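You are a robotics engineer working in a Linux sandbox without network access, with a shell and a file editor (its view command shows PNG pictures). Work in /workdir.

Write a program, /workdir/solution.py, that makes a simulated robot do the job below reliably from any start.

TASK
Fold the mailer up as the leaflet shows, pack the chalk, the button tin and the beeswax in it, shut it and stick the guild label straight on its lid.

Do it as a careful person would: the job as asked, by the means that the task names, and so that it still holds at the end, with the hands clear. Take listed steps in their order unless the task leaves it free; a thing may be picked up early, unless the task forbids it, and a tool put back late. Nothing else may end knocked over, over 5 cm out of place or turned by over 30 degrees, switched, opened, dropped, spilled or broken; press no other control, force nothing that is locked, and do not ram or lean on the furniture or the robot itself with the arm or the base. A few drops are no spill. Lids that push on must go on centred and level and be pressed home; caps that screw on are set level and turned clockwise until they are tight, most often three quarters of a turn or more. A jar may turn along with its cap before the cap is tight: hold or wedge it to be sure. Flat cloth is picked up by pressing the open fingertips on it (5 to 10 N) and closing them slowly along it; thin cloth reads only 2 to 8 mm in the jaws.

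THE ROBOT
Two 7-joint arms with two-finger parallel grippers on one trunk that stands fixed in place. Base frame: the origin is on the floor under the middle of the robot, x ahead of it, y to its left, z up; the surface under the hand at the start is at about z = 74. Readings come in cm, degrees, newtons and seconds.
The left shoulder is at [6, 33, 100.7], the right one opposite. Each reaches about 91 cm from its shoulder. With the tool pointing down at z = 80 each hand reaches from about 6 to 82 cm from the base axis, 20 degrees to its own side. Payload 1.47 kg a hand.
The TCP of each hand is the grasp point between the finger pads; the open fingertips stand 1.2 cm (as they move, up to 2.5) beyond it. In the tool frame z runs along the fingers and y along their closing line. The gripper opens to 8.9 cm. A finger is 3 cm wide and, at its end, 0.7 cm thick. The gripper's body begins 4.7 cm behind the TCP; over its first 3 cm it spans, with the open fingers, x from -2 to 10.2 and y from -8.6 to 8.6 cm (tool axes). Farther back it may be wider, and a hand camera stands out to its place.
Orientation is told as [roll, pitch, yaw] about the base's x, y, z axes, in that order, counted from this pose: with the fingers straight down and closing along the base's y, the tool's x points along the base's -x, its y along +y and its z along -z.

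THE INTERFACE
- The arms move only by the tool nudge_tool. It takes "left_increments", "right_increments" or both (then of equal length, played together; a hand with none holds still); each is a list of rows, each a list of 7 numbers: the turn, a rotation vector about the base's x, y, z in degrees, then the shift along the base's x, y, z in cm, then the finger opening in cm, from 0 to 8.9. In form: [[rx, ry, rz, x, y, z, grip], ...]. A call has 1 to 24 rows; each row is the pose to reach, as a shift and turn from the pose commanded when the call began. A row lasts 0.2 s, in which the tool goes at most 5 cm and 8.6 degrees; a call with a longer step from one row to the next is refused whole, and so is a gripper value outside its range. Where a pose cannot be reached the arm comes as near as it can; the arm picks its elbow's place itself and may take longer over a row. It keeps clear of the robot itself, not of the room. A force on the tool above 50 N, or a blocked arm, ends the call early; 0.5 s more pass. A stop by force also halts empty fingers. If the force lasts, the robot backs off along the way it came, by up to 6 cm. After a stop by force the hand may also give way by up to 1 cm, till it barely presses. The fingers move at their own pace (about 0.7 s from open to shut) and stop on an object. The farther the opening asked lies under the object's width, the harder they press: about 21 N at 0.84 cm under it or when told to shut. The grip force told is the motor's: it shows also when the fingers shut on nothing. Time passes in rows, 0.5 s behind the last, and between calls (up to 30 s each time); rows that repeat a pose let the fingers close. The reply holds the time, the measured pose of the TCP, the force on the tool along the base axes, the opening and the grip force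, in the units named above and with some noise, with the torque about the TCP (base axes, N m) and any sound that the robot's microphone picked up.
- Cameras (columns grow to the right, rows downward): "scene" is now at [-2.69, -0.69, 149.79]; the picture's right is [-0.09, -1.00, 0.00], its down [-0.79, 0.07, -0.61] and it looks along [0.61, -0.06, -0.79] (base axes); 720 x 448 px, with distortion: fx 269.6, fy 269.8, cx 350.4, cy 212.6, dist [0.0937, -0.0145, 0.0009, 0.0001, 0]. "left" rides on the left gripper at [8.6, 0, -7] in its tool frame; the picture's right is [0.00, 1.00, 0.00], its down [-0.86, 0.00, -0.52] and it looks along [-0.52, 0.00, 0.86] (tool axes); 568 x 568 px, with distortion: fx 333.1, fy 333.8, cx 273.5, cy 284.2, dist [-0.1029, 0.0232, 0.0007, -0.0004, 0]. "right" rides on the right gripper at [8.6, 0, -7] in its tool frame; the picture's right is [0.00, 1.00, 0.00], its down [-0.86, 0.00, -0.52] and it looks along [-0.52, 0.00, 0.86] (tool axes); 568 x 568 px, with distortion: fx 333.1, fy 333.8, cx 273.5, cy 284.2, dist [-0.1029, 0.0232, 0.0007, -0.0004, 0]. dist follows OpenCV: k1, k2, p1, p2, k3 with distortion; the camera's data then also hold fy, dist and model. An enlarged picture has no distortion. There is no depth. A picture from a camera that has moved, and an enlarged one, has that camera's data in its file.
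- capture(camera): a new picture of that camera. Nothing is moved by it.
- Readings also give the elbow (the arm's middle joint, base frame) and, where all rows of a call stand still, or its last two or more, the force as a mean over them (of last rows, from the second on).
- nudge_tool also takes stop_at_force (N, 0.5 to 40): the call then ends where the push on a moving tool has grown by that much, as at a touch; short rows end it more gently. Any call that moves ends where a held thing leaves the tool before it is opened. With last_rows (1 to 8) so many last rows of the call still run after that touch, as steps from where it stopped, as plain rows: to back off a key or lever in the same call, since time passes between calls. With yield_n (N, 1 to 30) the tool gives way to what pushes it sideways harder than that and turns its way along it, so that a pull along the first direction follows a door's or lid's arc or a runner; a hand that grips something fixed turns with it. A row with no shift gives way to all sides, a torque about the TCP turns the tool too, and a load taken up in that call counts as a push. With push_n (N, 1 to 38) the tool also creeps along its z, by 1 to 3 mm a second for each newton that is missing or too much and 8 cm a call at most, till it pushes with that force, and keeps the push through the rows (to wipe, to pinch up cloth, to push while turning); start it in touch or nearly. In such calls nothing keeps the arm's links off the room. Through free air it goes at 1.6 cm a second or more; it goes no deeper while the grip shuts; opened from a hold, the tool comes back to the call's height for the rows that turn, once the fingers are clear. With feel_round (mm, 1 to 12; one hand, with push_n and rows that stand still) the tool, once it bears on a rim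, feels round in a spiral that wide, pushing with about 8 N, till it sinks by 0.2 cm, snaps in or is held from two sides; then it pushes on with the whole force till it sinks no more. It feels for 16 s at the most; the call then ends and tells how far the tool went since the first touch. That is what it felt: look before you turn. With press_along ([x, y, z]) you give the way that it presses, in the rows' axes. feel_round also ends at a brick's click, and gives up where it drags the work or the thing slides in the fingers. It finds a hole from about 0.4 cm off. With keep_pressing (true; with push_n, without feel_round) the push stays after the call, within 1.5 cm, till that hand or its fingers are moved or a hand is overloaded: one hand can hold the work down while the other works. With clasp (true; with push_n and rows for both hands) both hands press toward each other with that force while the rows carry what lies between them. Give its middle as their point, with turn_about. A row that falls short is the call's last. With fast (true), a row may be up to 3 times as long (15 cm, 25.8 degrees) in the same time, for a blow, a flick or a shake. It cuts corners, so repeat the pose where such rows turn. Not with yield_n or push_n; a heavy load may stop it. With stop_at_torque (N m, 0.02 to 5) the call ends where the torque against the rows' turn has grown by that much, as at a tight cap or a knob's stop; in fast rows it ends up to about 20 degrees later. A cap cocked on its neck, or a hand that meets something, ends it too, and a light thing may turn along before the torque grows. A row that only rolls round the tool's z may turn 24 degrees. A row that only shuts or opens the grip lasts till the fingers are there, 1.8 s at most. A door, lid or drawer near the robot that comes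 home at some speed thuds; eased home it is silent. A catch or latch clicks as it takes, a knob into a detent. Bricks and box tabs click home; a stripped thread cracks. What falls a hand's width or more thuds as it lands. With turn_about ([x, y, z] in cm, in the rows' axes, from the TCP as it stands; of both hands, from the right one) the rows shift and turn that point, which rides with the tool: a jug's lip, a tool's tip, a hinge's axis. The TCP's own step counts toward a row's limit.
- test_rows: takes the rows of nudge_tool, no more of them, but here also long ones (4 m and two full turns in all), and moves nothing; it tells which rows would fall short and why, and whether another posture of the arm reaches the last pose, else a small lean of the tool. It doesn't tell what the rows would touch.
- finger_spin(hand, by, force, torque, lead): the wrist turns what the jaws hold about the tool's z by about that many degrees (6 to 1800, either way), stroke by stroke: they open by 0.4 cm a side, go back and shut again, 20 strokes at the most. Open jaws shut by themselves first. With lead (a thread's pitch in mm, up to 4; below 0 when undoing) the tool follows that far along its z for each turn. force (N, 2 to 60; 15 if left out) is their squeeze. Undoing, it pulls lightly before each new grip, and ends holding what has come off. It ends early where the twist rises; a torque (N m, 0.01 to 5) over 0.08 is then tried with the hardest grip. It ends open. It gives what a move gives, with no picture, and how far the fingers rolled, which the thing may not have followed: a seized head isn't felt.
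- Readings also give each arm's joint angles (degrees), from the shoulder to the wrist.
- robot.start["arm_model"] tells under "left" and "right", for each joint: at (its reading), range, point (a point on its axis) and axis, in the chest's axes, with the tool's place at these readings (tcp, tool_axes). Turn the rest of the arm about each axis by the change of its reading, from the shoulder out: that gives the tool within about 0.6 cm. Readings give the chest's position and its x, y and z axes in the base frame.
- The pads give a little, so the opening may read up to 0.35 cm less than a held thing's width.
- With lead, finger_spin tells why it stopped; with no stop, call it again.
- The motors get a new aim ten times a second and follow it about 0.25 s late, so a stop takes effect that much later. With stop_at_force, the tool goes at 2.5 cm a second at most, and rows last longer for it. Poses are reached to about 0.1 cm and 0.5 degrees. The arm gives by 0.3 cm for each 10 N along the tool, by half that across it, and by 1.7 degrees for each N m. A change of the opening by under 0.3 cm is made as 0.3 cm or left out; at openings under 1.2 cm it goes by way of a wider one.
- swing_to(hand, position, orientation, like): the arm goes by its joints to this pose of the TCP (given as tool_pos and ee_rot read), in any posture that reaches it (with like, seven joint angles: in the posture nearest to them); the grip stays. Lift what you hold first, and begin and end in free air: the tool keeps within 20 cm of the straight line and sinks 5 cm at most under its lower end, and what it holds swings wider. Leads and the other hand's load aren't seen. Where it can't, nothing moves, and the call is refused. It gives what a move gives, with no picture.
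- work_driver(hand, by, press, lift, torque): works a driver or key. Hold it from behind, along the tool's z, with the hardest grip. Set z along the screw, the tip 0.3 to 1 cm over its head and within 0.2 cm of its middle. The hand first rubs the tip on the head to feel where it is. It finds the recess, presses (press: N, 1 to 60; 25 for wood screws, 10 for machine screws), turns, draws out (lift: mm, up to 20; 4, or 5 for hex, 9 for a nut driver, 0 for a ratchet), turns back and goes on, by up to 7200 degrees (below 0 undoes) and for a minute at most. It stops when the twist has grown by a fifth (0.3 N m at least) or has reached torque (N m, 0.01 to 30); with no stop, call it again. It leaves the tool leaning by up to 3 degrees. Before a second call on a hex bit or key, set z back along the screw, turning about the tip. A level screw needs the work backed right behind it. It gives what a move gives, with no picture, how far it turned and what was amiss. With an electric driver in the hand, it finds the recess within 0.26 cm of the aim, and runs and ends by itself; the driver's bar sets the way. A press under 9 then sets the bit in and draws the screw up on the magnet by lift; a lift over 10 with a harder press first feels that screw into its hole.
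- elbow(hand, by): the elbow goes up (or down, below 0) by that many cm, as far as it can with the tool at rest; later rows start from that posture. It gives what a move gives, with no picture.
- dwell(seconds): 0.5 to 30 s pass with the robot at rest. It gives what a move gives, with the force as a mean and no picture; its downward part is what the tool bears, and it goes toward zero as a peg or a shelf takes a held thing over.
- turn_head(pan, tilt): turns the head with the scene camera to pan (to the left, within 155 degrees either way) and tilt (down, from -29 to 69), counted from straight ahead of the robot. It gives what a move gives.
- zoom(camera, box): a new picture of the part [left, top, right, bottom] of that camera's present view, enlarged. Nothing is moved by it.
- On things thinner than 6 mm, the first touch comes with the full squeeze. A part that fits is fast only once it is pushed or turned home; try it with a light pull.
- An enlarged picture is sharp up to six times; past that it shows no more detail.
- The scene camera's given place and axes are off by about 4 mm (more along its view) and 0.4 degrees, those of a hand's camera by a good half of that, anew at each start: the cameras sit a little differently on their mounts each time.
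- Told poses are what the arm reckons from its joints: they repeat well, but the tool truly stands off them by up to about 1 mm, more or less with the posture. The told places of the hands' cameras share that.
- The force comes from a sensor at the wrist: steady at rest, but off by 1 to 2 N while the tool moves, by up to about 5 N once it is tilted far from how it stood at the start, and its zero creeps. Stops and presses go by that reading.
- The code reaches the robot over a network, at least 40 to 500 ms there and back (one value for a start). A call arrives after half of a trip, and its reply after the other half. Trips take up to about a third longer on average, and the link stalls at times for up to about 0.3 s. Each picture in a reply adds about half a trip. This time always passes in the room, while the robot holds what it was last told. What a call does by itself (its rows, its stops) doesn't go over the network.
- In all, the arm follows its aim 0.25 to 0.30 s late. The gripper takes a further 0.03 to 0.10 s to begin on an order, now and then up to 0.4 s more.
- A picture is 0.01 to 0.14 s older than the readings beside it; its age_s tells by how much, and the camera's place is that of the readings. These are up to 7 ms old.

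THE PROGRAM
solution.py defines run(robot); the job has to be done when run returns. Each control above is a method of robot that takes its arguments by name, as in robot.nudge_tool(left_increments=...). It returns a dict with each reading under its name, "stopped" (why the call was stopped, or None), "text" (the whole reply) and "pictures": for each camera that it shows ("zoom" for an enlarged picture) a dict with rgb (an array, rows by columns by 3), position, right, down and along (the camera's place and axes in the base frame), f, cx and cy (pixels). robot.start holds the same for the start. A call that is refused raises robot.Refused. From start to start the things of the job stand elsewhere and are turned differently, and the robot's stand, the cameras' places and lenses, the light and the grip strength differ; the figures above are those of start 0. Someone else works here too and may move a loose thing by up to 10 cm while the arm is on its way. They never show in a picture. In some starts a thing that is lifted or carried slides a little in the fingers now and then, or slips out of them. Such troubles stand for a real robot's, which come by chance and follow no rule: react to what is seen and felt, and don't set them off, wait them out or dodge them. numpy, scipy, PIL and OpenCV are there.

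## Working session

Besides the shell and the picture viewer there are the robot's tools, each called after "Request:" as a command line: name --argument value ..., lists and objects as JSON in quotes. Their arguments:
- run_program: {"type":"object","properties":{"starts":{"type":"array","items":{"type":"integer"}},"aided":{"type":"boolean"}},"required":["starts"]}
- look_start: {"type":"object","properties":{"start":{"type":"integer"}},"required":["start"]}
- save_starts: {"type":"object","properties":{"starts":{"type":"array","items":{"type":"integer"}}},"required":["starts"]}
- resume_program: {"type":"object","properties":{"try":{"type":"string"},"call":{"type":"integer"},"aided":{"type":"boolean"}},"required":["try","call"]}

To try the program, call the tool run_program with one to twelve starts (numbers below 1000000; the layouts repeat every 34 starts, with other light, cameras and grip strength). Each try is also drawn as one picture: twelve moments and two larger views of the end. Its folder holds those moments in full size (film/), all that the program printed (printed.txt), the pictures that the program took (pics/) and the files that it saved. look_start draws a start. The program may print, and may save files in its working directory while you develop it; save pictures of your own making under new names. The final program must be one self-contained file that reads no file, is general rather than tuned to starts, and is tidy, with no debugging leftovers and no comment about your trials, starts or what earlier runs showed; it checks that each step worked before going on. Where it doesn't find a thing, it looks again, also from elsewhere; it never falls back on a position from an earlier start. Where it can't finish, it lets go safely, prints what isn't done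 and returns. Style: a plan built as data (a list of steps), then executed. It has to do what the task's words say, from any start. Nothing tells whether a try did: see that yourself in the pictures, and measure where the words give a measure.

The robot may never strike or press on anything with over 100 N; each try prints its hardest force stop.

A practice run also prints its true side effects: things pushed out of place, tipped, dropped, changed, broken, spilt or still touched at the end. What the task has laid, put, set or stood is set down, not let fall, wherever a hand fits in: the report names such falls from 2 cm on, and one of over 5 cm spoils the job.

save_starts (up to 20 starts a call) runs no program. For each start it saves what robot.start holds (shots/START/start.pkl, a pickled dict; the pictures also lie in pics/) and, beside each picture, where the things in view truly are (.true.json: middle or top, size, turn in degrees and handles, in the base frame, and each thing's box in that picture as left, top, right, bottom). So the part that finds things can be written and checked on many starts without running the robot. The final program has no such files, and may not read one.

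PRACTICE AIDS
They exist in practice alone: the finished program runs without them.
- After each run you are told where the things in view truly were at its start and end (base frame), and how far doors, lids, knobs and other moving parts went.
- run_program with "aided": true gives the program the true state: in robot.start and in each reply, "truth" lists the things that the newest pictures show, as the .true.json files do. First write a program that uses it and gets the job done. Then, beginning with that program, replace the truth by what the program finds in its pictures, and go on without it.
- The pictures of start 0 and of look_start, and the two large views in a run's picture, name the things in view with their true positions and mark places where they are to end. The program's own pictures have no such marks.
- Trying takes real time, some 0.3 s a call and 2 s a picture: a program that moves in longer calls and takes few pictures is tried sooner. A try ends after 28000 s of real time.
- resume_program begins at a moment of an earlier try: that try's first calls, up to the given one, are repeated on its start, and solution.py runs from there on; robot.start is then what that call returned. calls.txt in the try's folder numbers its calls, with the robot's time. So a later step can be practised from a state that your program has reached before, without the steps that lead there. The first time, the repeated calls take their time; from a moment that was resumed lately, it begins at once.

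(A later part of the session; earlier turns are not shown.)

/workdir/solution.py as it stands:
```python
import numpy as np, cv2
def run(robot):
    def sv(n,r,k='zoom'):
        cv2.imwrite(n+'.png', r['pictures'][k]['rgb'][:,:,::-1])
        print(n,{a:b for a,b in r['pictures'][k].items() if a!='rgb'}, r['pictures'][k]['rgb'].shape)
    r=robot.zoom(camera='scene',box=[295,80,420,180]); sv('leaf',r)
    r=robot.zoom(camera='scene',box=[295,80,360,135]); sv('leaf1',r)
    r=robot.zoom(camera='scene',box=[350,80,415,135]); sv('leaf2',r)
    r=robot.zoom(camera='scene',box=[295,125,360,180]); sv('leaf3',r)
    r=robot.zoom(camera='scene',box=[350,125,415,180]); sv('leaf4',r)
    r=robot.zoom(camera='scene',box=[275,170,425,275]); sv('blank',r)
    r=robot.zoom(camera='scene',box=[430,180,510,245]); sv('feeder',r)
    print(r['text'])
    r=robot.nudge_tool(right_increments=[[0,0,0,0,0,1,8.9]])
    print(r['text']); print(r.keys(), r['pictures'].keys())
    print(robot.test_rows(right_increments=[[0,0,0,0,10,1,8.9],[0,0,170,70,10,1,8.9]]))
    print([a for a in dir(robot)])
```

View /tmp/l.png

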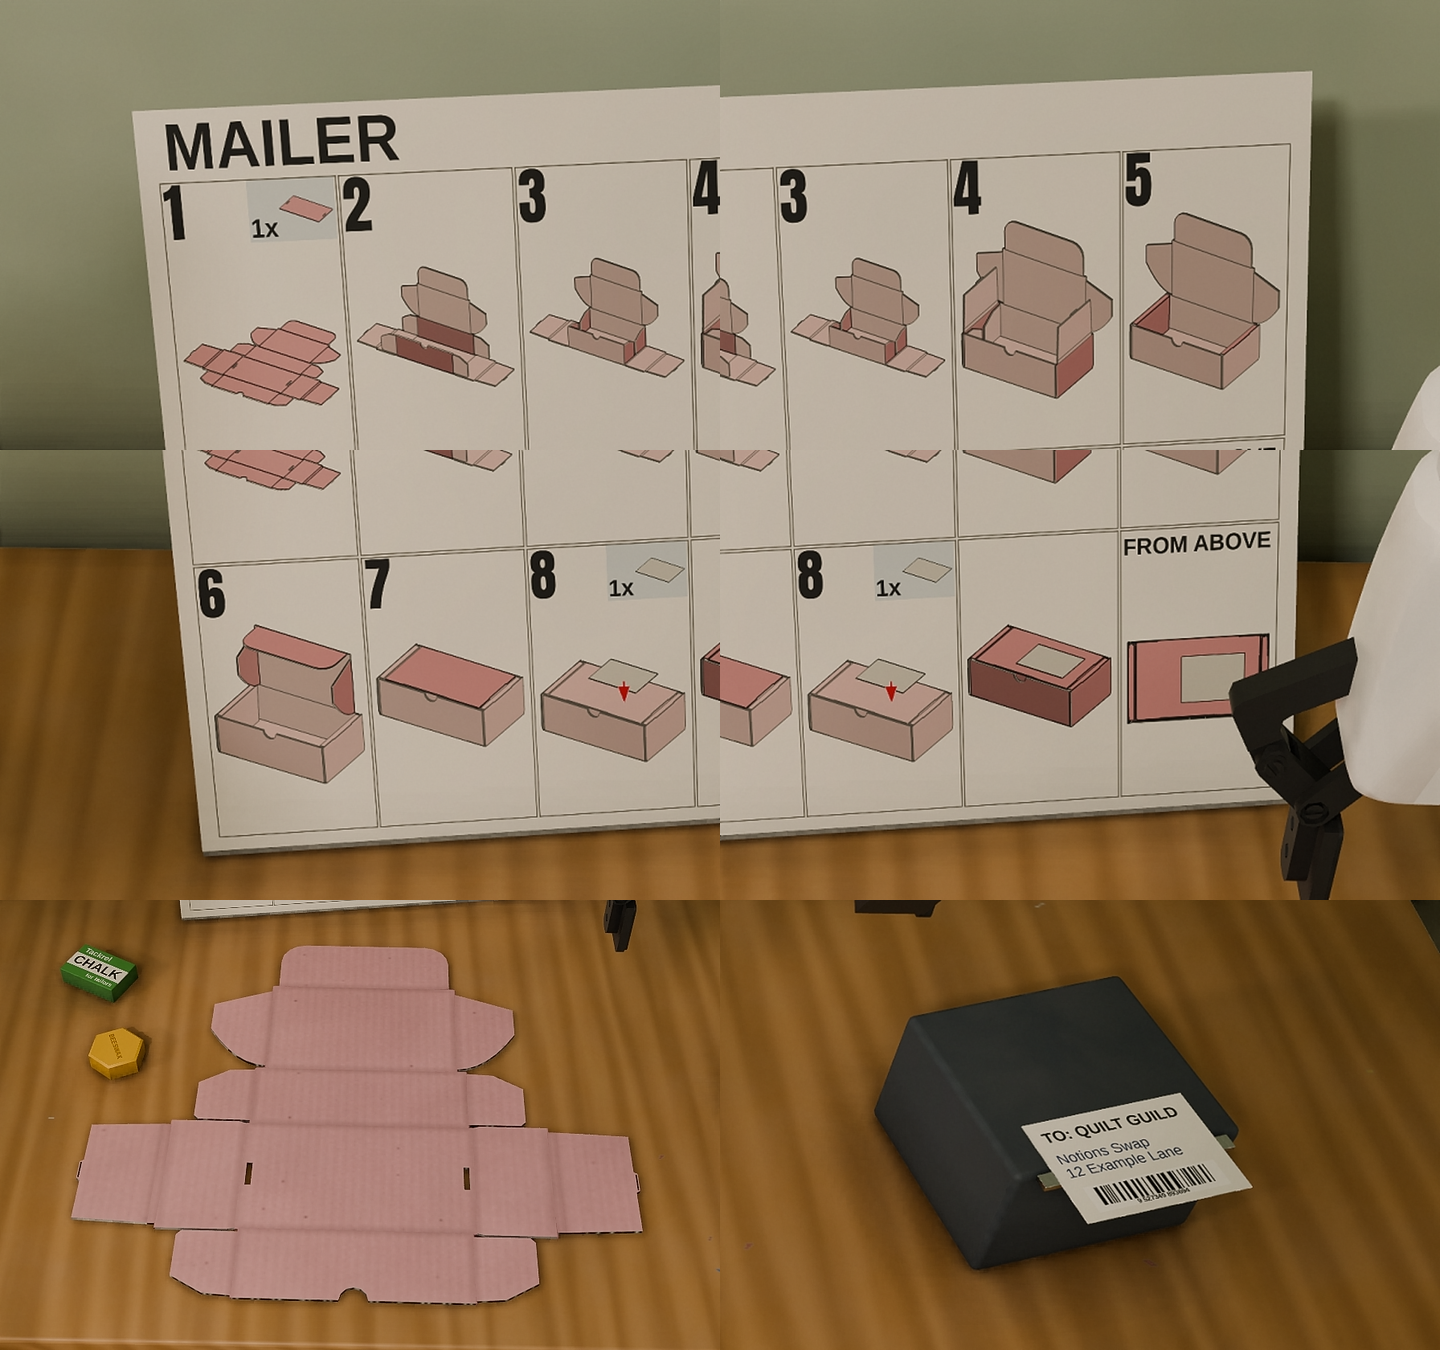

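View /workdir/runs/003_start2/film.png

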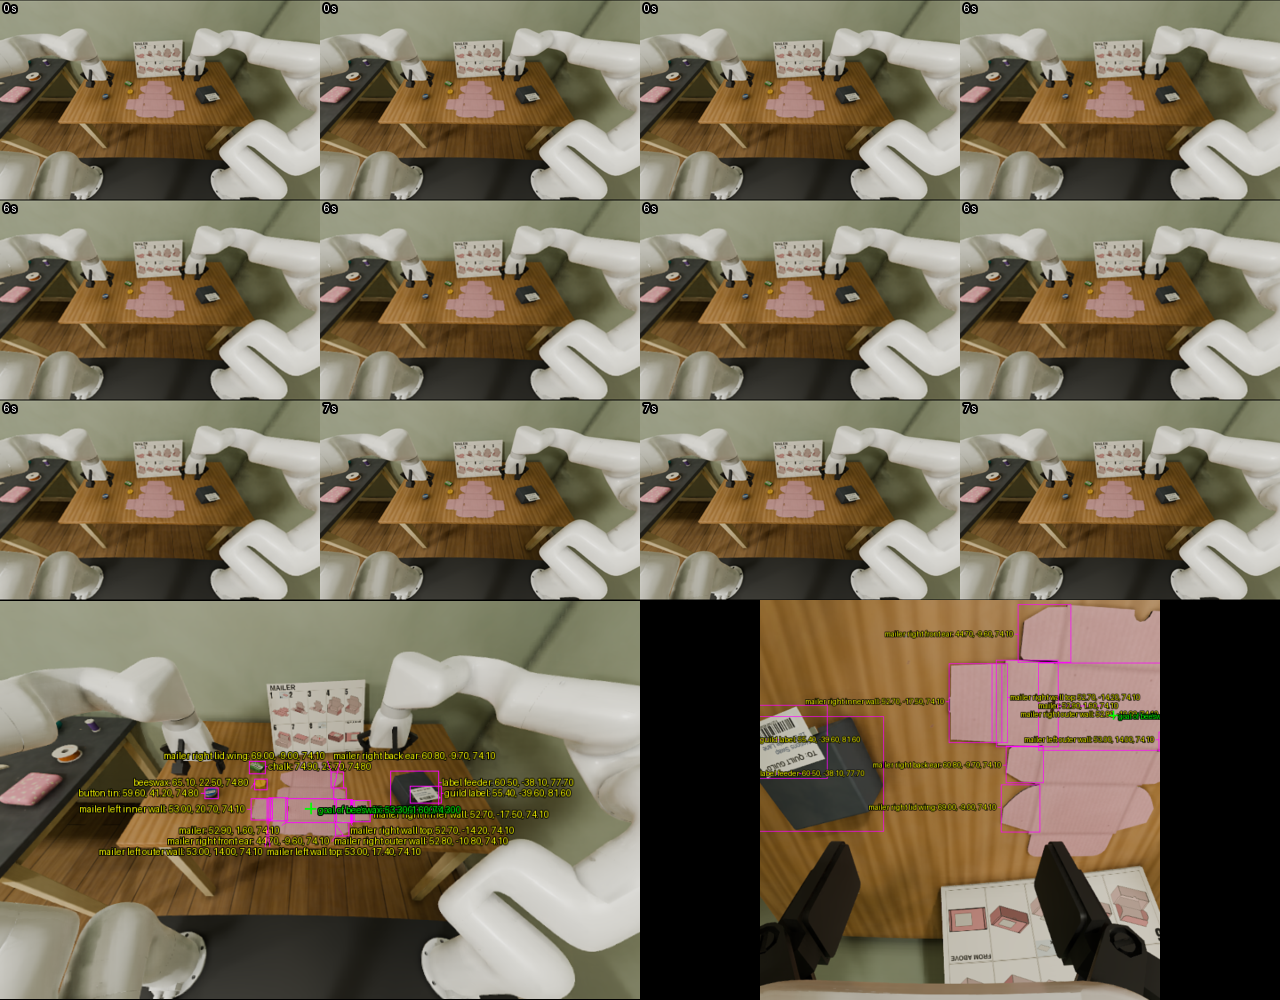

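```bash
cd /workdir; pip list 2>/dev/null | head -40; mkdir -p dev; cat > dev/lib.py <<'E'
import numpy as np, cv2, json
from scipy.spatial.transform import Rotation as Rot
R0=np.diag([-1.,1.,-1.])
def A(*x): return np.array(x,float)
def unit(v): v=np.array(v,float); return v/np.linalg.norm(v)
def rz(a): return Rot.from_euler('z',a,degrees=True).as_matrix()
def ry(a): return Rot.from_euler('y',a,degrees=True).as_matrix()
def rx(a): return Rot.from_euler('x',a,degrees=True).as_matrix()
def rv(ax,a): return Rot.from_rotvec(unit(ax)*np.radians(a)).as_matrix()
def rpy(e): return Rot.from_euler('xyz',e,degrees=True).as_matrix()@R0
def to_rpy(R): return Rot.from_matrix(R@R0).as_euler('xyz',degrees=True)
def rvec(R): return Rot.from_matrix(R).as_rotvec(degrees=True)
def down(yaw): return rz(yaw)@R0
def frame(z,x):
    z=unit(z); x=unit(np.array(x,float)-z*np.dot(x,z)); return np.column_stack([x,np.cross(z,x),z])
H=('left','right')
class Rig:
    def __init__(s,robot):
        s.robot=robot; s.r=robot.start; s.cmd={}; s.truth={}; s.n=0
        s.take(robot.start)
        for h in H:
            s.cmd[h]=[s.pos(h),s.rot(h),float(np.clip(s.r[h+'_width'],0,8.9))]
            if s.cmd[h][2]<0.3: s.cmd[h][2]=0.
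    def take(s,r):
        if 'left_tool_pos' in r: s.r=r
        if 'truth' in r: s.truth={t['name']:t for t in r['truth']}
        return r
    def pos(s,h): return A(*s.r[h+'_tool_pos'])
    def rot(s,h): return rpy(s.r[h+'_ee_rot'])
    def force(s,h): return A(*s.r[h+'_ft_force'])
    def sync(s,h): s.cmd[h][0]=s.pos(h); s.cmd[h][1]=s.rot(h)
    def move(s,step=4.0,turn=8.0,**kw):
        ways={h:kw.pop(h) for h in H if h in kw}
        n=max(len(w) for w in ways.values())
        cur={h:list(s.cmd[h]) for h in ways}; rows={h:[] for h in ways}
        for i in range(n):
            tg={}
            k=1
            for h,w in ways.items():
                t=w[min(i,len(w)-1)]; t=list(t)+[None]*(3-len(t))
                t=[cur[h][j] if t[j] is None else t[j] for j in range(3)]; t[0]=np.array(t[0],float); tg[h]=t
                k=max(k,int(np.ceil(np.linalg.norm(t[0]-cur[h][0])/step-1e-6)),int(np.ceil(np.linalg.norm(rvec(t[1]@cur[h][1].T))/turn-1e-6)))
            for h in ways:
                c,t=cur[h],tg[h]; w=rvec(t[1]@c[1].T)
                for j in range(1,k+1):
                    f=j/k
                    rows[h].append([c[0]+(t[0]-c[0])*f,Rot.from_rotvec(w*f,degrees=True).as_matrix()@c[1],c[2]+(t[2]-c[2])*f])
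                cur[h]=t
        N=len(next(iter(rows.values())))
        for a in range(0,N,24):
            args={}
            for h in ways:
                c=s.cmd[h]
                args[h+'_increments']=[[*map(float,rvec(R@c[1].T)),*map(float,p-c[0]),float(np.clip(g,0,8.9))] for p,R,g in rows[h][a:a+24]]
            r=s.take(s.robot.nudge_tool(**args,**kw))
            for h in ways: s.cmd[h]=list(rows[h][a:a+24][-1])
            extra=[l for l in r['text'].split('\n') if not l.startswith(('clock','left_','right_','chest','head pan','left joints allow','right joints allow'))]
            if extra or r['stopped']: print('   >>',r['stopped'],extra)
            if r['stopped'] or 'push_n' in kw or 'yield_n' in kw:
                for h in ways: s.sync(h)
                if r['stopped']: return r
        return r
    def go(s,h,p=None,R=None,g=None,**kw): return s.move(**{h:[(p,R,g)]},**kw)
    def by(s,h,d,**kw): return s.go(h,s.cmd[h][0]+A(*d),**kw)
    def grip(s,h,g):
        s.cmd[h][2]=g; return s.go(h,g=g)
    def swing(s,h,p,R,like=None):
        kw={} if like is None else {'like':list(map(float,like))}
        r=s.take(s.robot.swing_to(hand=h,position=list(map(float,p)),orientation=list(map(float,to_rpy(R))),**kw)); s.cmd[h][:2]=[np.array(p,float),R]
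        if r['stopped']: print('swing',r['stopped']); s.sync(h)
        return r
    def dwell(s,t=0.5): return s.take(s.robot.dwell(seconds=t))
    def cap(s,cam,name=None):
        r=s.take(s.robot.capture(camera=cam)); p=r['pictures'][cam]
        if name: s.save(p,name)
        return p
    def save(s,p,name):
        cv2.imwrite(name+'.png',p['rgb'][:,:,::-1]); json.dump({k:(v.tolist() if hasattr(v,'tolist') else v) for k,v in p.items() if k!='rgb'},open(name+'.json','w'))
    def zoom(s,cam,box,name=None):
        r=s.take(s.robot.zoom(camera=cam,box=[int(b) for b in box])); p=r['pictures']['zoom']
        if name: s.save(p,name)
        return p
    def show(s,tag='',hands=H):
        print(tag,f"t={s.r['clock']}",*[f"{h[0]}: p={s.r[h+'_tool_pos']} e={np.round(s.pos(h)-s.cmd[h][0],2).tolist()} F={s.r[h+'_ft_force']} w={s.r[h+'_width']}" for h in hands])
    def angles(s):
        return ' '.join(f"{''.join(w[0] for w in k.split()[1:]) if len(k.split())>2 else k.split()[1]}={t['now']:.0f}" for k,t in sorted(s.truth.items()) if 'now' in t)
def project(p,X):
    X=np.atleast_2d(X)-np.array(p['position']); x=X@p['right']/(X@p['along']); y=X@p['down']/(X@p['along'])
    if 'dist' in p:
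        k1,k2,p1,p2,k3=p['dist']; r=x*x+y*y; k=1+k1*r+k2*r*r+k3*r**3
        x,y=x*k+2*p1*x*y+p2*(r+2*x*x),y*k+p1*(r+2*y*y)+2*p2*x*y
    return np.column_stack([x*p['f']+p['cx'],y*p.get('fy',p['f'])+p['cy']])
E
cat > dev/mk <<'E'
#!/bin/bash
cd /workdir; cat dev/lib.py "$@" > solution.py; python3 -m py_compile solution.py && echo ok
E
chmod +x dev/mk
cat > dev/e1.py <<'E'
def run(robot):
    g=Rig(robot); sc=robot.start['pictures']['scene']
    # blank from above
    g.move(left=[([45,35,105],down(0))],right=[([60,1.6,104],ry(31)@down(0),0)])
    g.show(); g.cap('right','top')
    g.zoom('right',[0,0,284,284],'t0');g.zoom('right',[284,0,568,284],'t1');g.zoom('right',[0,200,284,484],'t2');g.zoom('right',[284,200,568,484],'t3')
    print(sorted(g.truth))
    # gripper seen square on
    c=A(*sc['position']); al=A(*sc['along']); P=c+al*58
    R=frame(-A(*sc['right']),al)
    R=frame(-A(*sc['right']),-al)
    print(to_rpy(R),P)
    g.swing('right',P,R); g.show()
    u=project(sc,P+3*A(*sc['right']))[0]
    for w in (0,2,4,6,8.9):
        g.grip('right',w); g.show(w); g.zoom('scene',[u[0]-48,u[1]-45,u[0]+48,u[1]+45],f'g{w}')
    print(g.r['text'])
    g.grip('right',0)
    g.go('right',R=R@rz(90)); g.show(); print(g.r['text']); g.zoom('scene',[u[0]-48,u[1]-60,u[0]+100,u[1]+60],'gs')
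    u=project(sc,P)[0]; g.zoom('scene',[u[0]-25,u[1]-20,u[0]+35,u[1]+20],'gs2')
E
dev/mk dev/e1.py
```

```text
ok
```

Request:
run_program --starts '[2]' --aided true

```text
start 2: the program ran to its end; ended at 28 s after 21 calls; force stops 0; side effects: none; picture: runs/004_start2/film.png
truly, at the start (base frame, cm): mailer middle [52.9, 1.6, 74.1], turned -90.0 degrees; chalk middle [74.9, 25.7, 74.8], turned -118.0 degrees; mailer inside top [53.3, 1.6, 74.3], turned -90.0 degrees; button tin middle [59.6, 41.2, 74.8], turned 105.0 degrees; beeswax middle [65.1, 22.5, 74.8], turned -157.0 degrees; guild label middle [55.4, -39.6, 81.6], turned -74.0 degrees; mailer right inner wall middle [52.7, -17.5, 74.1], turned to -0.0 degrees (shut 90.0, open 0.0); mailer right wall top middle [52.7, -14.2, 74.1], turned to -0.0 degrees (shut 90.0, open 0.0); mailer right outer wall middle [52.8, -10.8, 74.1], turned to -0.0 degrees (shut 90.0, open 0.0); mailer right back ear middle [60.8, -9.7, 74.1], turned to 0.0 degrees (shut 90.0, open 0.0); label feeder middle [60.5, -38.1, 77.7], turned -74.0 degrees; mailer right front ear middle [44.7, -9.6, 74.1], turned to -0.0 degrees (shut 90.0, open 0.0); mailer left inner wall middle [53.0, 20.7, 74.1], turned to -0.0 degrees (shut 90.0, open 0.0); mailer right lid wing middle [69.0, -9.0, 74.1], turned to 0.0 degrees (shut 90.0, open 0.0); mailer left wall top middle [53.0, 17.4, 74.1], turned to -0.0 degrees (shut 90.0, open 0.0); mailer left outer wall middle [53.0, 14.0, 74.1], turned to -0.0 degrees (shut 90.0, open 0.0)
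truly, at the end (base frame, cm): mailer middle [52.9, 1.6, 74.1], turned -90.0 degrees; chalk middle [74.9, 25.7, 74.8], turned -118.0 degrees; mailer inside top [53.3, 1.6, 74.3], turned -90.0 degrees; button tin middle [59.6, 41.2, 74.8], turned 105.0 degrees; beeswax middle [65.1, 22.5, 74.8], turned -157.0 degrees; mailer left inner wall middle [53.0, 20.7, 74.1], turned to -0.0 degrees (shut 90.0, open 0.0); mailer front wall middle [44.7, 1.6, 74.1], turned to 0.0 degrees (shut 90.0, open 0.0); mailer left wall top middle [53.0, 17.4, 74.1], turned to -0.0 degrees (shut 90.0, open 0.0); mailer right front ear middle [44.7, -9.6, 74.1], turned to -0.0 degrees (shut 90.0, open 0.0); mailer left front ear middle [44.9, 12.9, 74.1], turned to -0.0 degrees (shut 90.0, open 0.0); mailer left outer wall middle [53.0, 14.0, 74.1], turned to -0.0 degrees (shut 90.0, open 0.0); mailer right outer wall middle [52.8, -10.8, 74.1], turned to -0.0 degrees (shut 90.0, open 0.0); mailer left back ear middle [61.0, 12.8, 74.1], turned to 0.0 degrees (shut 90.0, open 0.0); mailer right wall top middle [52.7, -14.2, 74.1], turned to -0.0 degrees (shut 90.0, open 0.0); mailer right inner wall middle [52.7, -17.5, 74.1], turned to -0.0 degrees (shut 90.0, open 0.0); mailer back wall middle [61.1, 1.5, 74.1], turned to -0.0 degrees (shut 90.0, open 0.0)
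truly, parts that move: mailer right inner wall turns from 90 (shut) to 0 (open) degrees: -0 at the start, -0 to -0 on the way, -0 at the end; mailer right wall top turns from 90 (shut) to 0 (open) degrees: -0 at the start, -0 to -0 on the way, -0 at the end; mailer right outer wall turns from 90 (shut) to 0 (open) degrees: -0 at the start, -0 to -0 on the way, -0 at the end; mailer right back ear turns from 90 (shut) to 0 (open) degrees: 0 at the start, 0 to 0 on the way, 0 at the end; mailer right front ear turns from 90 (shut) to 0 (open) degrees: -0 at the start, -0 to -0 on the way, -0 at the end; mailer left inner wall turns from 90 (shut) to 0 (open) degrees: -0 at the start, -0 to -0 on the way, -0 at the end; mailer right lid wing turns from 90 (shut) to 0 (open) degrees: 0 at the start, 0 to 0 on the way, 0 at the end; mailer left wall top turns from 90 (shut) to 0 (open) degrees: -0 at the start, -0 to -0 on the way, -0 at the end
1, 0.1] w=8.88 r: p=[35.37, 0.93, 106.18] e=[-0.01, -0.01, 0.0] F=[-0.2, 0.0, 0.0] w=0.0
2 t=14.0 l: p=[46.02, 34.1, 103.4] e=[1.02, -0.9, -1.6] F=[0.2, 0.2, -0.1] w=8.88 r: p=[35.38, 0.93, 106.17] e=[0.0, -0.01, -0.01] F=[0.0, 0.1, 0.0] w=1.99
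4 t=16.2 l: p=[46.02, 34.1, 103.4] e=[1.02, -0.9, -1.6] F=[0.2, -0.1, 0.0] w=8.88 r: p=[35.38, 0.93, 106.17] e=[0.0, -0.01, -0.01] F=[0.0, 0.1, 0.1] w=4.0
6 t=18.3 l: p=[46.02, 34.1, 103.4] e=[1.02, -0.9, -1.6] F=[0.1, 0.1, 0.0] w=8.88 r: p=[35.38, 0.93, 106.17] e=[0.0, -0.01, -0.01] F=[0.0, 0.1, -0.1] w=5.99
8.9 t=20.4 l: p=[46.02, 34.1, 103.4] e=[1.02, -0.9, -1.6] F=[0.1, 0.0, 0.1] w=8.88 r: p=[35.38, 0.93, 106.17] e=[0.0, -0.01, -0.01] F=[0.0, -0.1, 0.0] w=8.88
clock: 20.4
left_tool_pos: [46.02, 34.1, 103.4]
left_ee_rot: [0.0, 0.2, 0.0]
left_ft_force: [0.1, 0.0, 0.1]
left_mean force: [0.14, -0.04, 0.03]
left_wrist_torque: [0.01, 0.02, 0.01]
left_width: 8.88
left_grasp_force: 0.0
left_joint angles: [69.3, -32.4, -56.5, 120.0, -26.9, 80.6, -157.8]
left_elbow: [5.38, 46.89, 127.02]
right_tool_pos: [35.38, 0.93, 106.17]
right_ee_rot: [90.3, 49.4, 1.3]
right_ft_force: [0.0, -0.1, 0.0]
right_mean force: [-0.08, 0.12, 0.05]
right_wrist_torque: [0.01, 0.0, 0.01]
right_width: 8.88
right_grasp_force: 0.0
right_joint angles: [-45.8, -36.9, 59.1, 153.9, 117.9, 105.6, -167.8]
right_elbow: [-1.51, -18.79, 125.79]
right joints allow a turn about the tool's z of: [350.0, -50.0]
chest position: [0.02, -0.01, 100.72]
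chest axes: [[1.0, 0.0, 0.0], [0.0, 1.0, 0.0], [0.0, 0.0, 1.0]]
head pan, tilt: [1.2, 49.4]
 t=26.4 l: p=[46.03, 34.1, 103.4] e=[1.03, -0.9, -1.6] F=[-0.2, 0.3, 0.3] w=8.88 r: p=[35.34, 0.95, 106.14] e=[-0.04, 0.01, -0.04] F=[0.0, 0.0, -0.2] w=0.0
clock: 26.4
left_tool_pos: [46.03, 34.1, 103.4]
left_ee_rot: [0.0, 0.2, 0.0]
left_ft_force: [-0.2, 0.3, 0.3]
left_wrist_torque: [-0.04, -0.02, 0.01]
left_width: 8.88
left_grasp_force: 0.1
left_joint angles: [69.3, -32.4, -56.5, 120.0, -26.9, 80.6, -157.8]
left_elbow: [5.38, 46.89, 127.02]
right_tool_pos: [35.34, 0.95, 106.14]
right_ee_rot: [-90.2, 40.5, -178.9]
right_ft_force: [0.0, 0.0, -0.2]
right_wrist_torque: [0.02, -0.02, 0.01]
right_width: 0.0
right_grasp_force: 22.9
right_joint angles: [-35.8, -28.6, 51.0, 153.1, 113.1, 97.4, -81.1]
right_elbow: [-0.61, -23.21, 127.98]
right joints allow a turn about the tool's z of: [260.0, -140.0]
chest position: [0.03, -0.01, 100.72]
chest axes: [[1.0, 0.0, -0.0001], [0.0, 1.0, 0.0], [0.0001, 0.0, 1.0]]
head pan, tilt: [1.2, 49.4]
```

```bash
cd /workdir/runs/004_start2; head -8 printed.txt | cut -c1-700; cat top.json; python3 -c "
import cv2,numpy as np
r=lambda n:cv2.imread(n+'.png')
cv2.imwrite('/tmp/l.png',np.vstack([np.hstack([r('g0'),r('g2')]),np.hstack([r('g4'),r('g8.9')]),np.hstack([r('gs'),r('gs2')])]))
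cv2.imwrite('/tmp/l2.png',np.vstack([np.hstack([r('t0'),r('t1')]),np.hstack([r('t2'),r('t3')])]))"; cat g0.json gs.json gs2.json
```

```text
   >> None ['right hand out of reach, approached as far as the arm can: row 4 (row 4: the arm is stretched; short by 0.8 cm and 1.0 degrees)']
 t=2.3 l: p=[46.03, 34.1, 103.4] e=[1.03, -0.9, -1.6] F=[0.1, 0.0, -0.1] w=8.88 r: p=[58.54, -6.58, 101.89] e=[-1.46, -8.18, -2.11] F=[0.1, -0.6, 0.2] w=2.91
['beeswax', 'button tin', 'chalk', 'guild label', 'mailer', 'mailer back wall', 'mailer front wall', 'mailer inside', 'mailer left inner wall', 'mailer lid', 'mailer right back ear', 'mailer right front ear', 'mailer right inner wall', 'mailer right lid wing', 'mailer right outer wall', 'mailer right wall top']
[90.         49.39021943  1.17463385] [ 35.3764   0.9372 106.1764]
 t=10.3 l: p=[46.02, 34.1, 103.4] e=[1.02, -0.9, -1.6] F=[0.2, 0.0, 0.0] w=8.88 r: p=[35.4, 0.91, 106.18] e=[0.02, -0.03, 0.0] F=[-0.2, 0.3, 0.1] w=2.91
0 t=11.9 l: p=[46.02, 34.1, 103.4] e=[1.02, -0.9, -1.6] F=[0.0, 0.1, 0.1] w=8.88 r: p=[35.37, 0.93, 106.18] e=[-0.01, -0.01, 0.0] F=[-0.2, 0.0, 0.0] w=0.0
2 t=14.0 l: p=[46.02, 34.1, 103.4] e=[1.02, -0.9, -1.6] F=[0.2, 0.2, -0.1] w=8.88 r: p=[35.38, 0.93, 106.17] e=[0.0, -0.01, -0.01] F=[0.0, 0.1, 0.0] w=1.99
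4 t=16.2 l: p=[46.02, 34.1, 103.4] e=[1.02, -0.9, -1.6] F=[0.2, -0.1, 0.0] w=8.88 r: p=[35.38, 0.93, 106.17] e=[0.0, -0.01, -0.01] F=[0.0, 0.1, 0.1] w=4.0
{"position": [52.84, -6.63, 111.49], "right": [0.0003, 1.0, 0.0013], "down": [0.9797, -0.0006, 0.2005], "along": [0.2005, 0.0012, -0.9797], "f": 333.1, "cx": 273.5, "cy": 284.2, "fy": 333.8, "dist": [-0.1029, 0.0232, 0.0007, -0.0004, 0.0], "model": "radial", "age_s": 0.034}{"position": [-2.37, 0.16, 150.21], "right": [0.0205, -0.9998, 0.0], "down": [-0.759, -0.0156, -0.6509], "along": [0.6508, 0.0134, -0.7592], "f": 1366.6, "cx": 292.4, "cy": 228.1, "age_s": 0.032}{"position": [-2.37, 0.16, 150.21], "right": [0.0205, -0.9998, 0.0], "down": [-0.759, -0.0156, -0.6509], "along": [0.6508, 0.0134, -0.7591], "f": 1028.7, "cx": 213.6, "cy": 227.3, "age_s": 0.038}{"position": [-2.37, 0.16, 150.21], "right": [0.0205, -0.9998, 0.0], "down": [-0.759, -0.0156, -0.6509], "along": [0.6508, 0.0134, -0.7592], "f": 3071.6, "cx": 308.2, "cy": 231.7, "age_s": 0.042}
```

View /tmp/l.png

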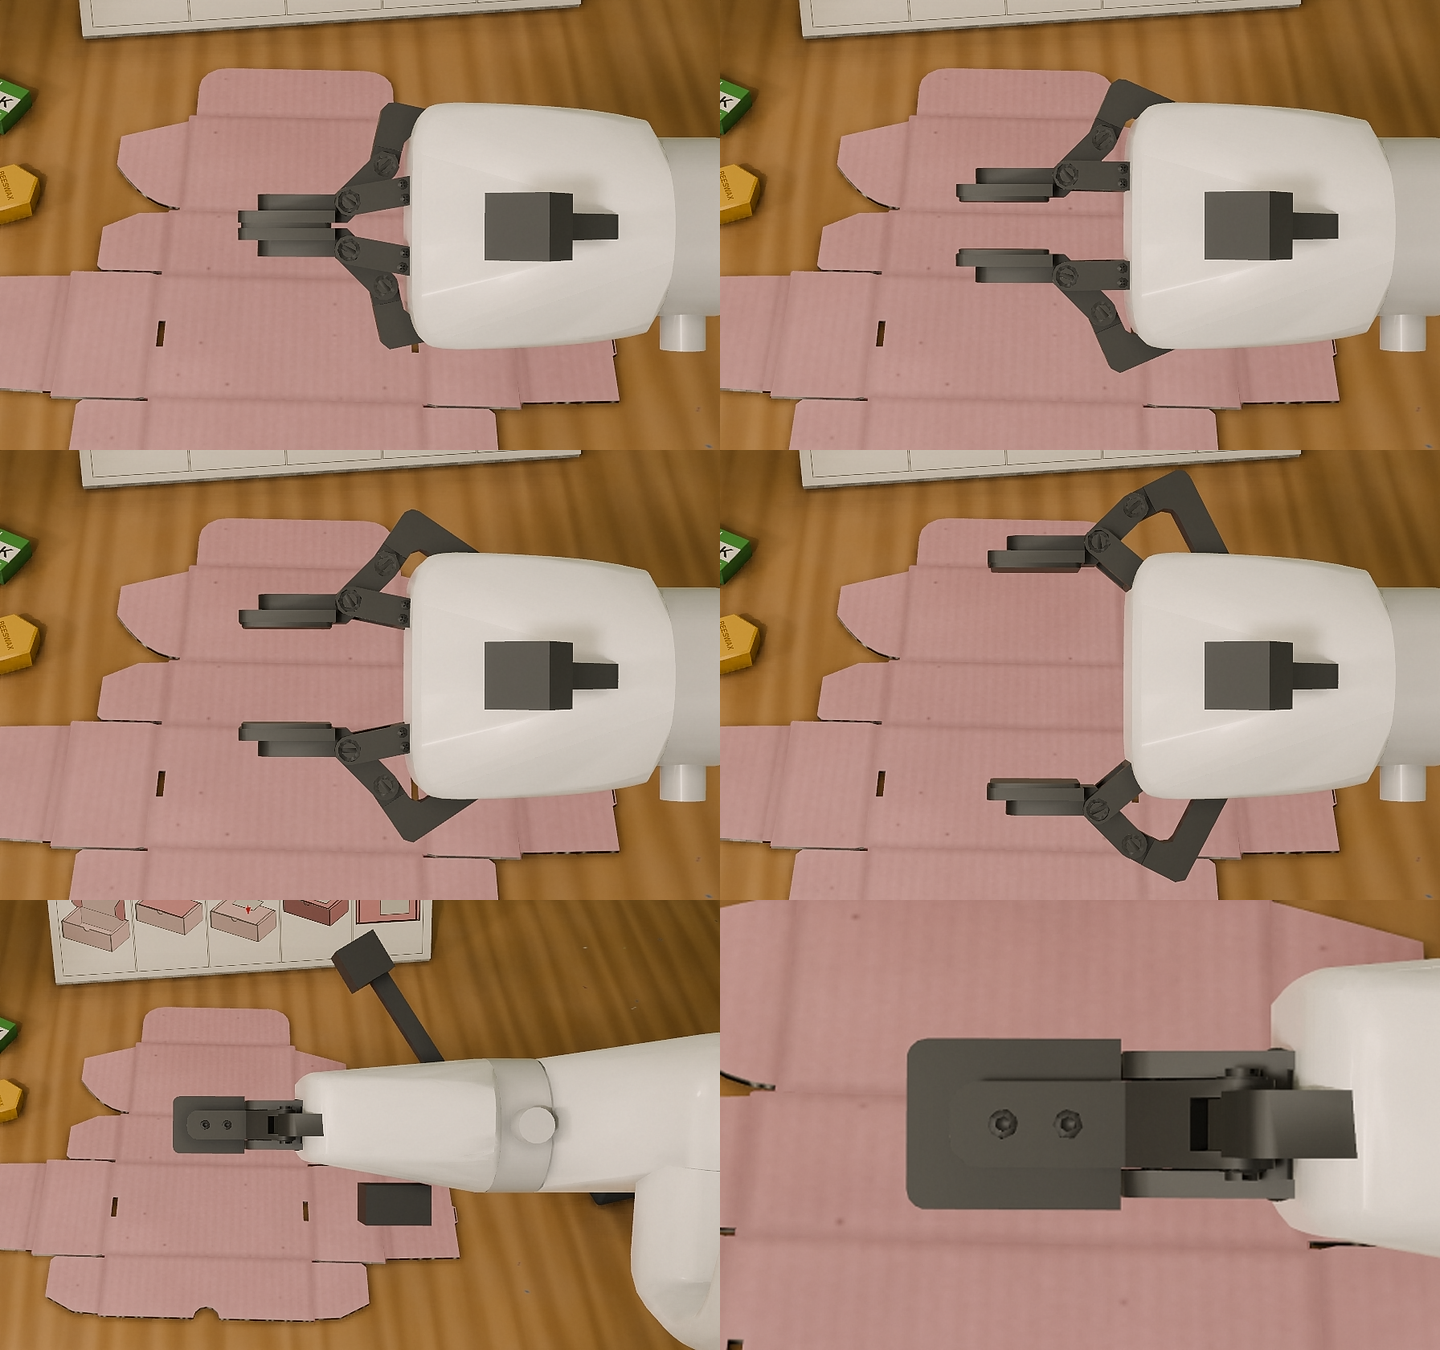

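View /tmp/l2.png

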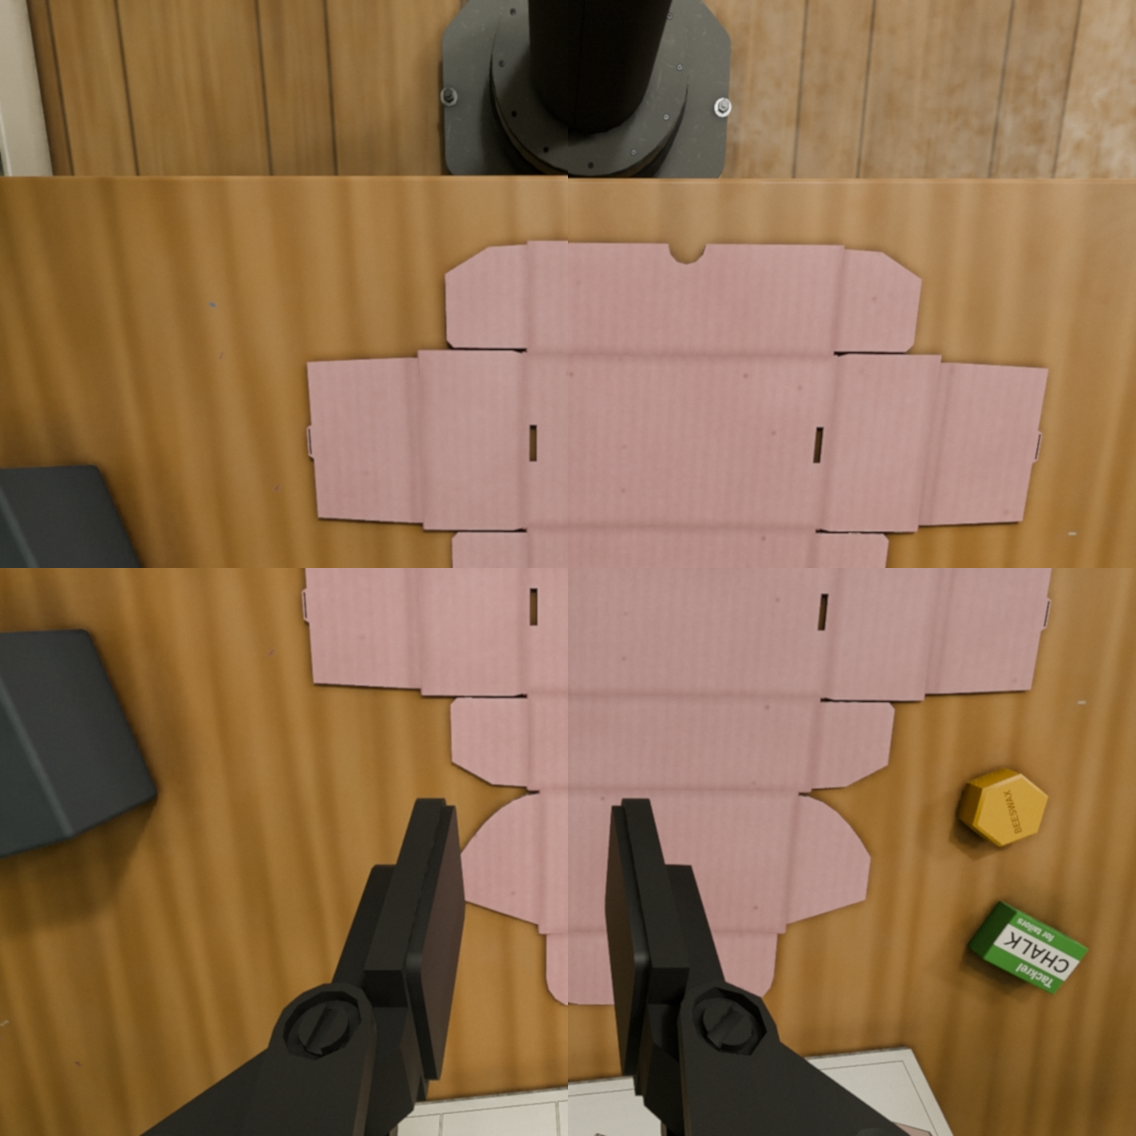

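```bash
cd /workdir; cat > dev/util.py <<'E'
import sys; sys.path.insert(0,'/workdir/dev')
from lib import *
def load(n):
    p=json.load(open(n+'.json')); p={k:(np.array(v) if isinstance(v,list) else v) for k,v in p.items()}; p['rgb']=cv2.imread(n+'.png')[:,:,::-1]; return p
def ortho(p,c,yaw,ur,vr,z,res=20):
    u=np.arange(ur[0],ur[1],1/res); v=np.arange(vr[1],vr[0],-1/res); U,V=np.meshgrid(u,v)
    X=np.stack([U,V,0*U],-1).reshape(-1,3)@rz(yaw).T+[c[0],c[1],z]
    q=project(p,X).reshape(*U.shape,2).astype(np.float32)
    return cv2.remap(np.ascontiguousarray(p['rgb'][:,:,::-1]),q[...,0],q[...,1],cv2.INTER_CUBIC)
def grid(im,ur,vr,res,stp=1):
    for u in range(int(ur[0]),int(ur[1])+1,stp):
        x=int((u-ur[0])*res); cv2.putText(im,str(u),(x-6,10),0,.35,(255,255,255))
        for v in range(int(vr[0]),int(vr[1])+1,stp):
            y=int((vr[1]-v)*res); cv2.circle(im,(x,y),1,(255,0,0) if u%5 or v%5 else (0,255,0),-1)
    for v in range(int(vr[0]),int(vr[1])+1,stp): cv2.putText(im,str(v),(0,int((vr[1]-v)*res)+4),0,.35,(255,255,255))
    return im
def sheet(names,out,cols=3,w=480):
    ims=[]
    for n in names:
        im=cv2.imread(n); im=cv2.resize(im,(w,int(w*im.shape[0]/im.shape[1])),interpolation=cv2.INTER_AREA)
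        cv2.putText(im,n.split('/')[-1][:-4],(4,16),0,.55,(0,255,255),2); ims.append(im)
    rows=[]
    for i in range(0,len(ims),cols):
        r=ims[i:i+cols]; h=max(x.shape[0] for x in r)
        r=[np.pad(x,((0,h-x.shape[0]),(0,0),(0,0))) for x in r]; r=np.hstack(r); rows.append(np.pad(r,((0,0),(0,cols*w-r.shape[1]),(0,0))))
    cv2.imwrite(out,np.vstack(rows))
E
cat > dev/sheet <<'E'
#!/usr/bin/env python3
import sys,glob,os; sys.path.insert(0,'/workdir/dev')
from util import *
a=sys.argv[1:]
d=sorted(glob.glob('/workdir/runs/*'))[-1]
if os.path.isdir('/workdir/runs/'+a[0]): d='/workdir/runs/'+a.pop(0)
elif a[0].isdigit() and len(a[0])==3: d=glob.glob('/workdir/runs/'+a.pop(0)+'_*')[0]
cols,w=int(a[0]),int(a[1]); names=[]
for p in a[2:]: names+=sorted(glob.glob(d+'/'+p+'.png'))
sheet(names,'/tmp/s.png',cols,w); print(d,len(names))
E
chmod +x dev/sheet
cat > /tmp/a.py <<'E'
import sys; sys.path.insert(0,'/workdir/dev')
from util import *
ur,vr=(-24,24),(-13,28)
im=ortho(load('runs/003_start2/blank'),(52.87,1.6),-90.4,ur,vr,74.25,28)
cv2.imwrite('/tmp/o.png',grid(im,ur,vr,28))
E
python3 /tmp/a.py
```

```text
Traceback (most recent call last):
  File "/tmp/a.py", line 4, in <module>
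    im=ortho(load('runs/003_start2/blank'),(52.87,1.6),-90.4,ur,vr,74.25,28)
             ~~~~^^^^^^^^^^^^^^^^^^^^^^^^^
  File "/workdir/dev/util.py", line 4, in load
    p=json.load(open(n+'.json')); p={k:(np.array(v) if isinstance(v,list) else v) for k,v in p.items()}; p['rgb']=cv2.imread(n+'.png')[:,:,::-1]; return p
                ~~~~^^^^^^^^^^^
FileNotFoundError: [Errno 2] No such file or directory: 'runs/003_start2/blank.json'
```

View /tmp/o.png

```text
The path /tmp/o.png does not exist. Please provide a valid path.
```

```bash
cd /workdir; cat > /tmp/a.py <<'E'
import sys; sys.path.insert(0,'/workdir/dev')
from util import *
ur,vr=(-24,24),(-13,28)
im=ortho(load('runs/003_start2/pics/006_zoom'),(52.87,1.6),-90.4,ur,vr,74.25,28)
im2=ortho(load('runs/004_start2/top'),(52.87,1.6),-90.4,ur,vr,74.25,28)
cv2.imwrite('/tmp/o.png',grid(im2,ur,vr,28))
E
python3 /tmp/a.py
```

```text
(no output)
```

View /tmp/o.png

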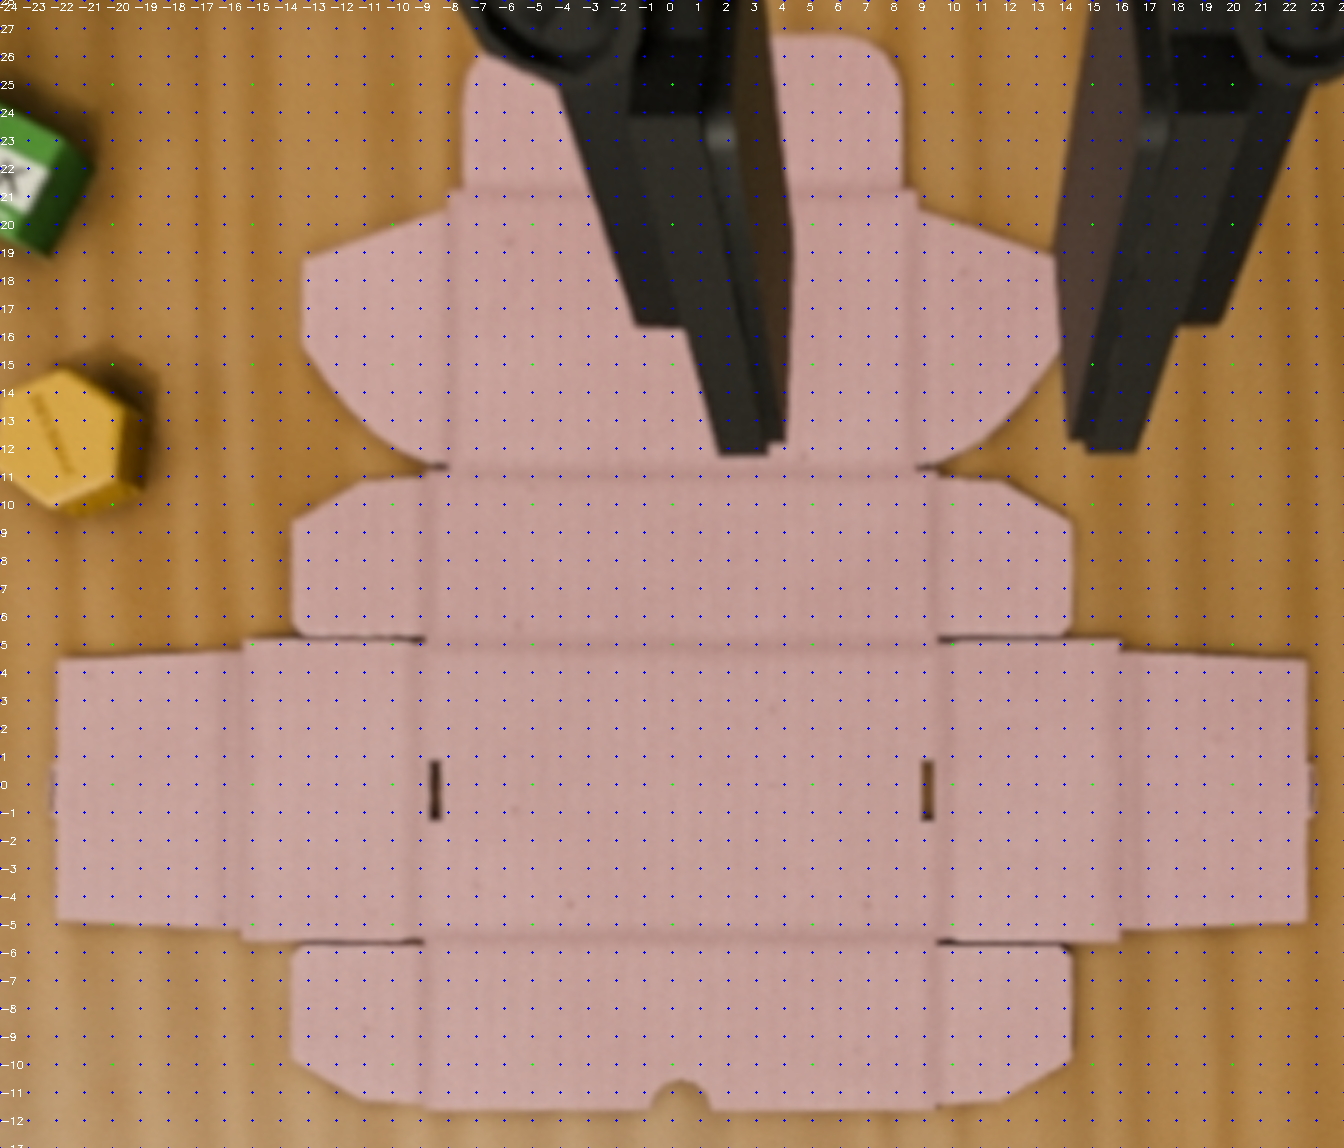

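```bash
cd /workdir
cat >> dev/lib.py <<'E'
TIP=2.4
class Box:
    def __init__(s,c,yaw): s.c=A(c[0],c[1],74.0); s.yaw=yaw; s.R=rz(yaw)
    def __call__(s,u,v,z=0): return s.c+s.R@A(u,v,z)
    def d(s,u,v,z=0): return s.R@A(u,v,z)
def tcp(tip,R): return np.array(tip,float)-R[:,2]*TIP
def look(g,name,c,half=24):
    sc=g.robot.start['pictures']['scene']; u=project(sc,c)[0]; k=sc['f']*half/np.linalg.norm(A(*c)-sc['position'])
    g.zoom('scene',[u[0]-k,u[1]-k*.62,u[0]+k,u[1]+k*.62],name)
E
cat > dev/e2.py <<'E'
def run(robot):
    g=Rig(robot); B=Box((52.87,1.6),-90.4); D=down(B.yaw+90)
    g.move(left=[(tcp(B(-23.9,2.8,2),D),D,0)],right=[(tcp(B(4,0,2),D),D,0)]); g.show()
    g.by('right',[0,0,-2.5],step=.3,stop_at_force=3); g.show()
    g.by('right',[0,0,-.15]); g.show()
    g.by('left',[0,0,-2.5],step=.3,stop_at_force=3); g.show()
    g.dwell(); g.show()
    z=g.pos('left')[2]+0.03*g.force('left')[2]
    p=g.pos('left'); p[2]=z+.04; g.go('left',p); g.show()
    g.by('left',B.d(1.8,0,0),step=.15,stop_at_force=2.5); g.show(); g.dwell(); g.show(); print(g.angles())
    look(g,'a00',B(-8,0,3)); g.cap('left','l00')
    p0=g.pos('left'); L=12.9
    for i,a in enumerate([3,6,10,15,20,30,40,50,60]):
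        r=np.radians(a)
        g.go('left',p0+B.d(L*(1-np.cos(r))+.05+.004*a,0,L*np.sin(r)),step=.5); g.show(a); print(g.angles())
        if a in(6,20,40,60): look(g,f'a{a:02d}',B(-8,0,3))
    g.by('left',B.d(-10,0,0),step=1); look(g,'a99',B(-8,0,3)); print(g.angles()); g.dwell(10); print(g.angles())
E
dev/mk dev/e2.py
```

```text
ok
```

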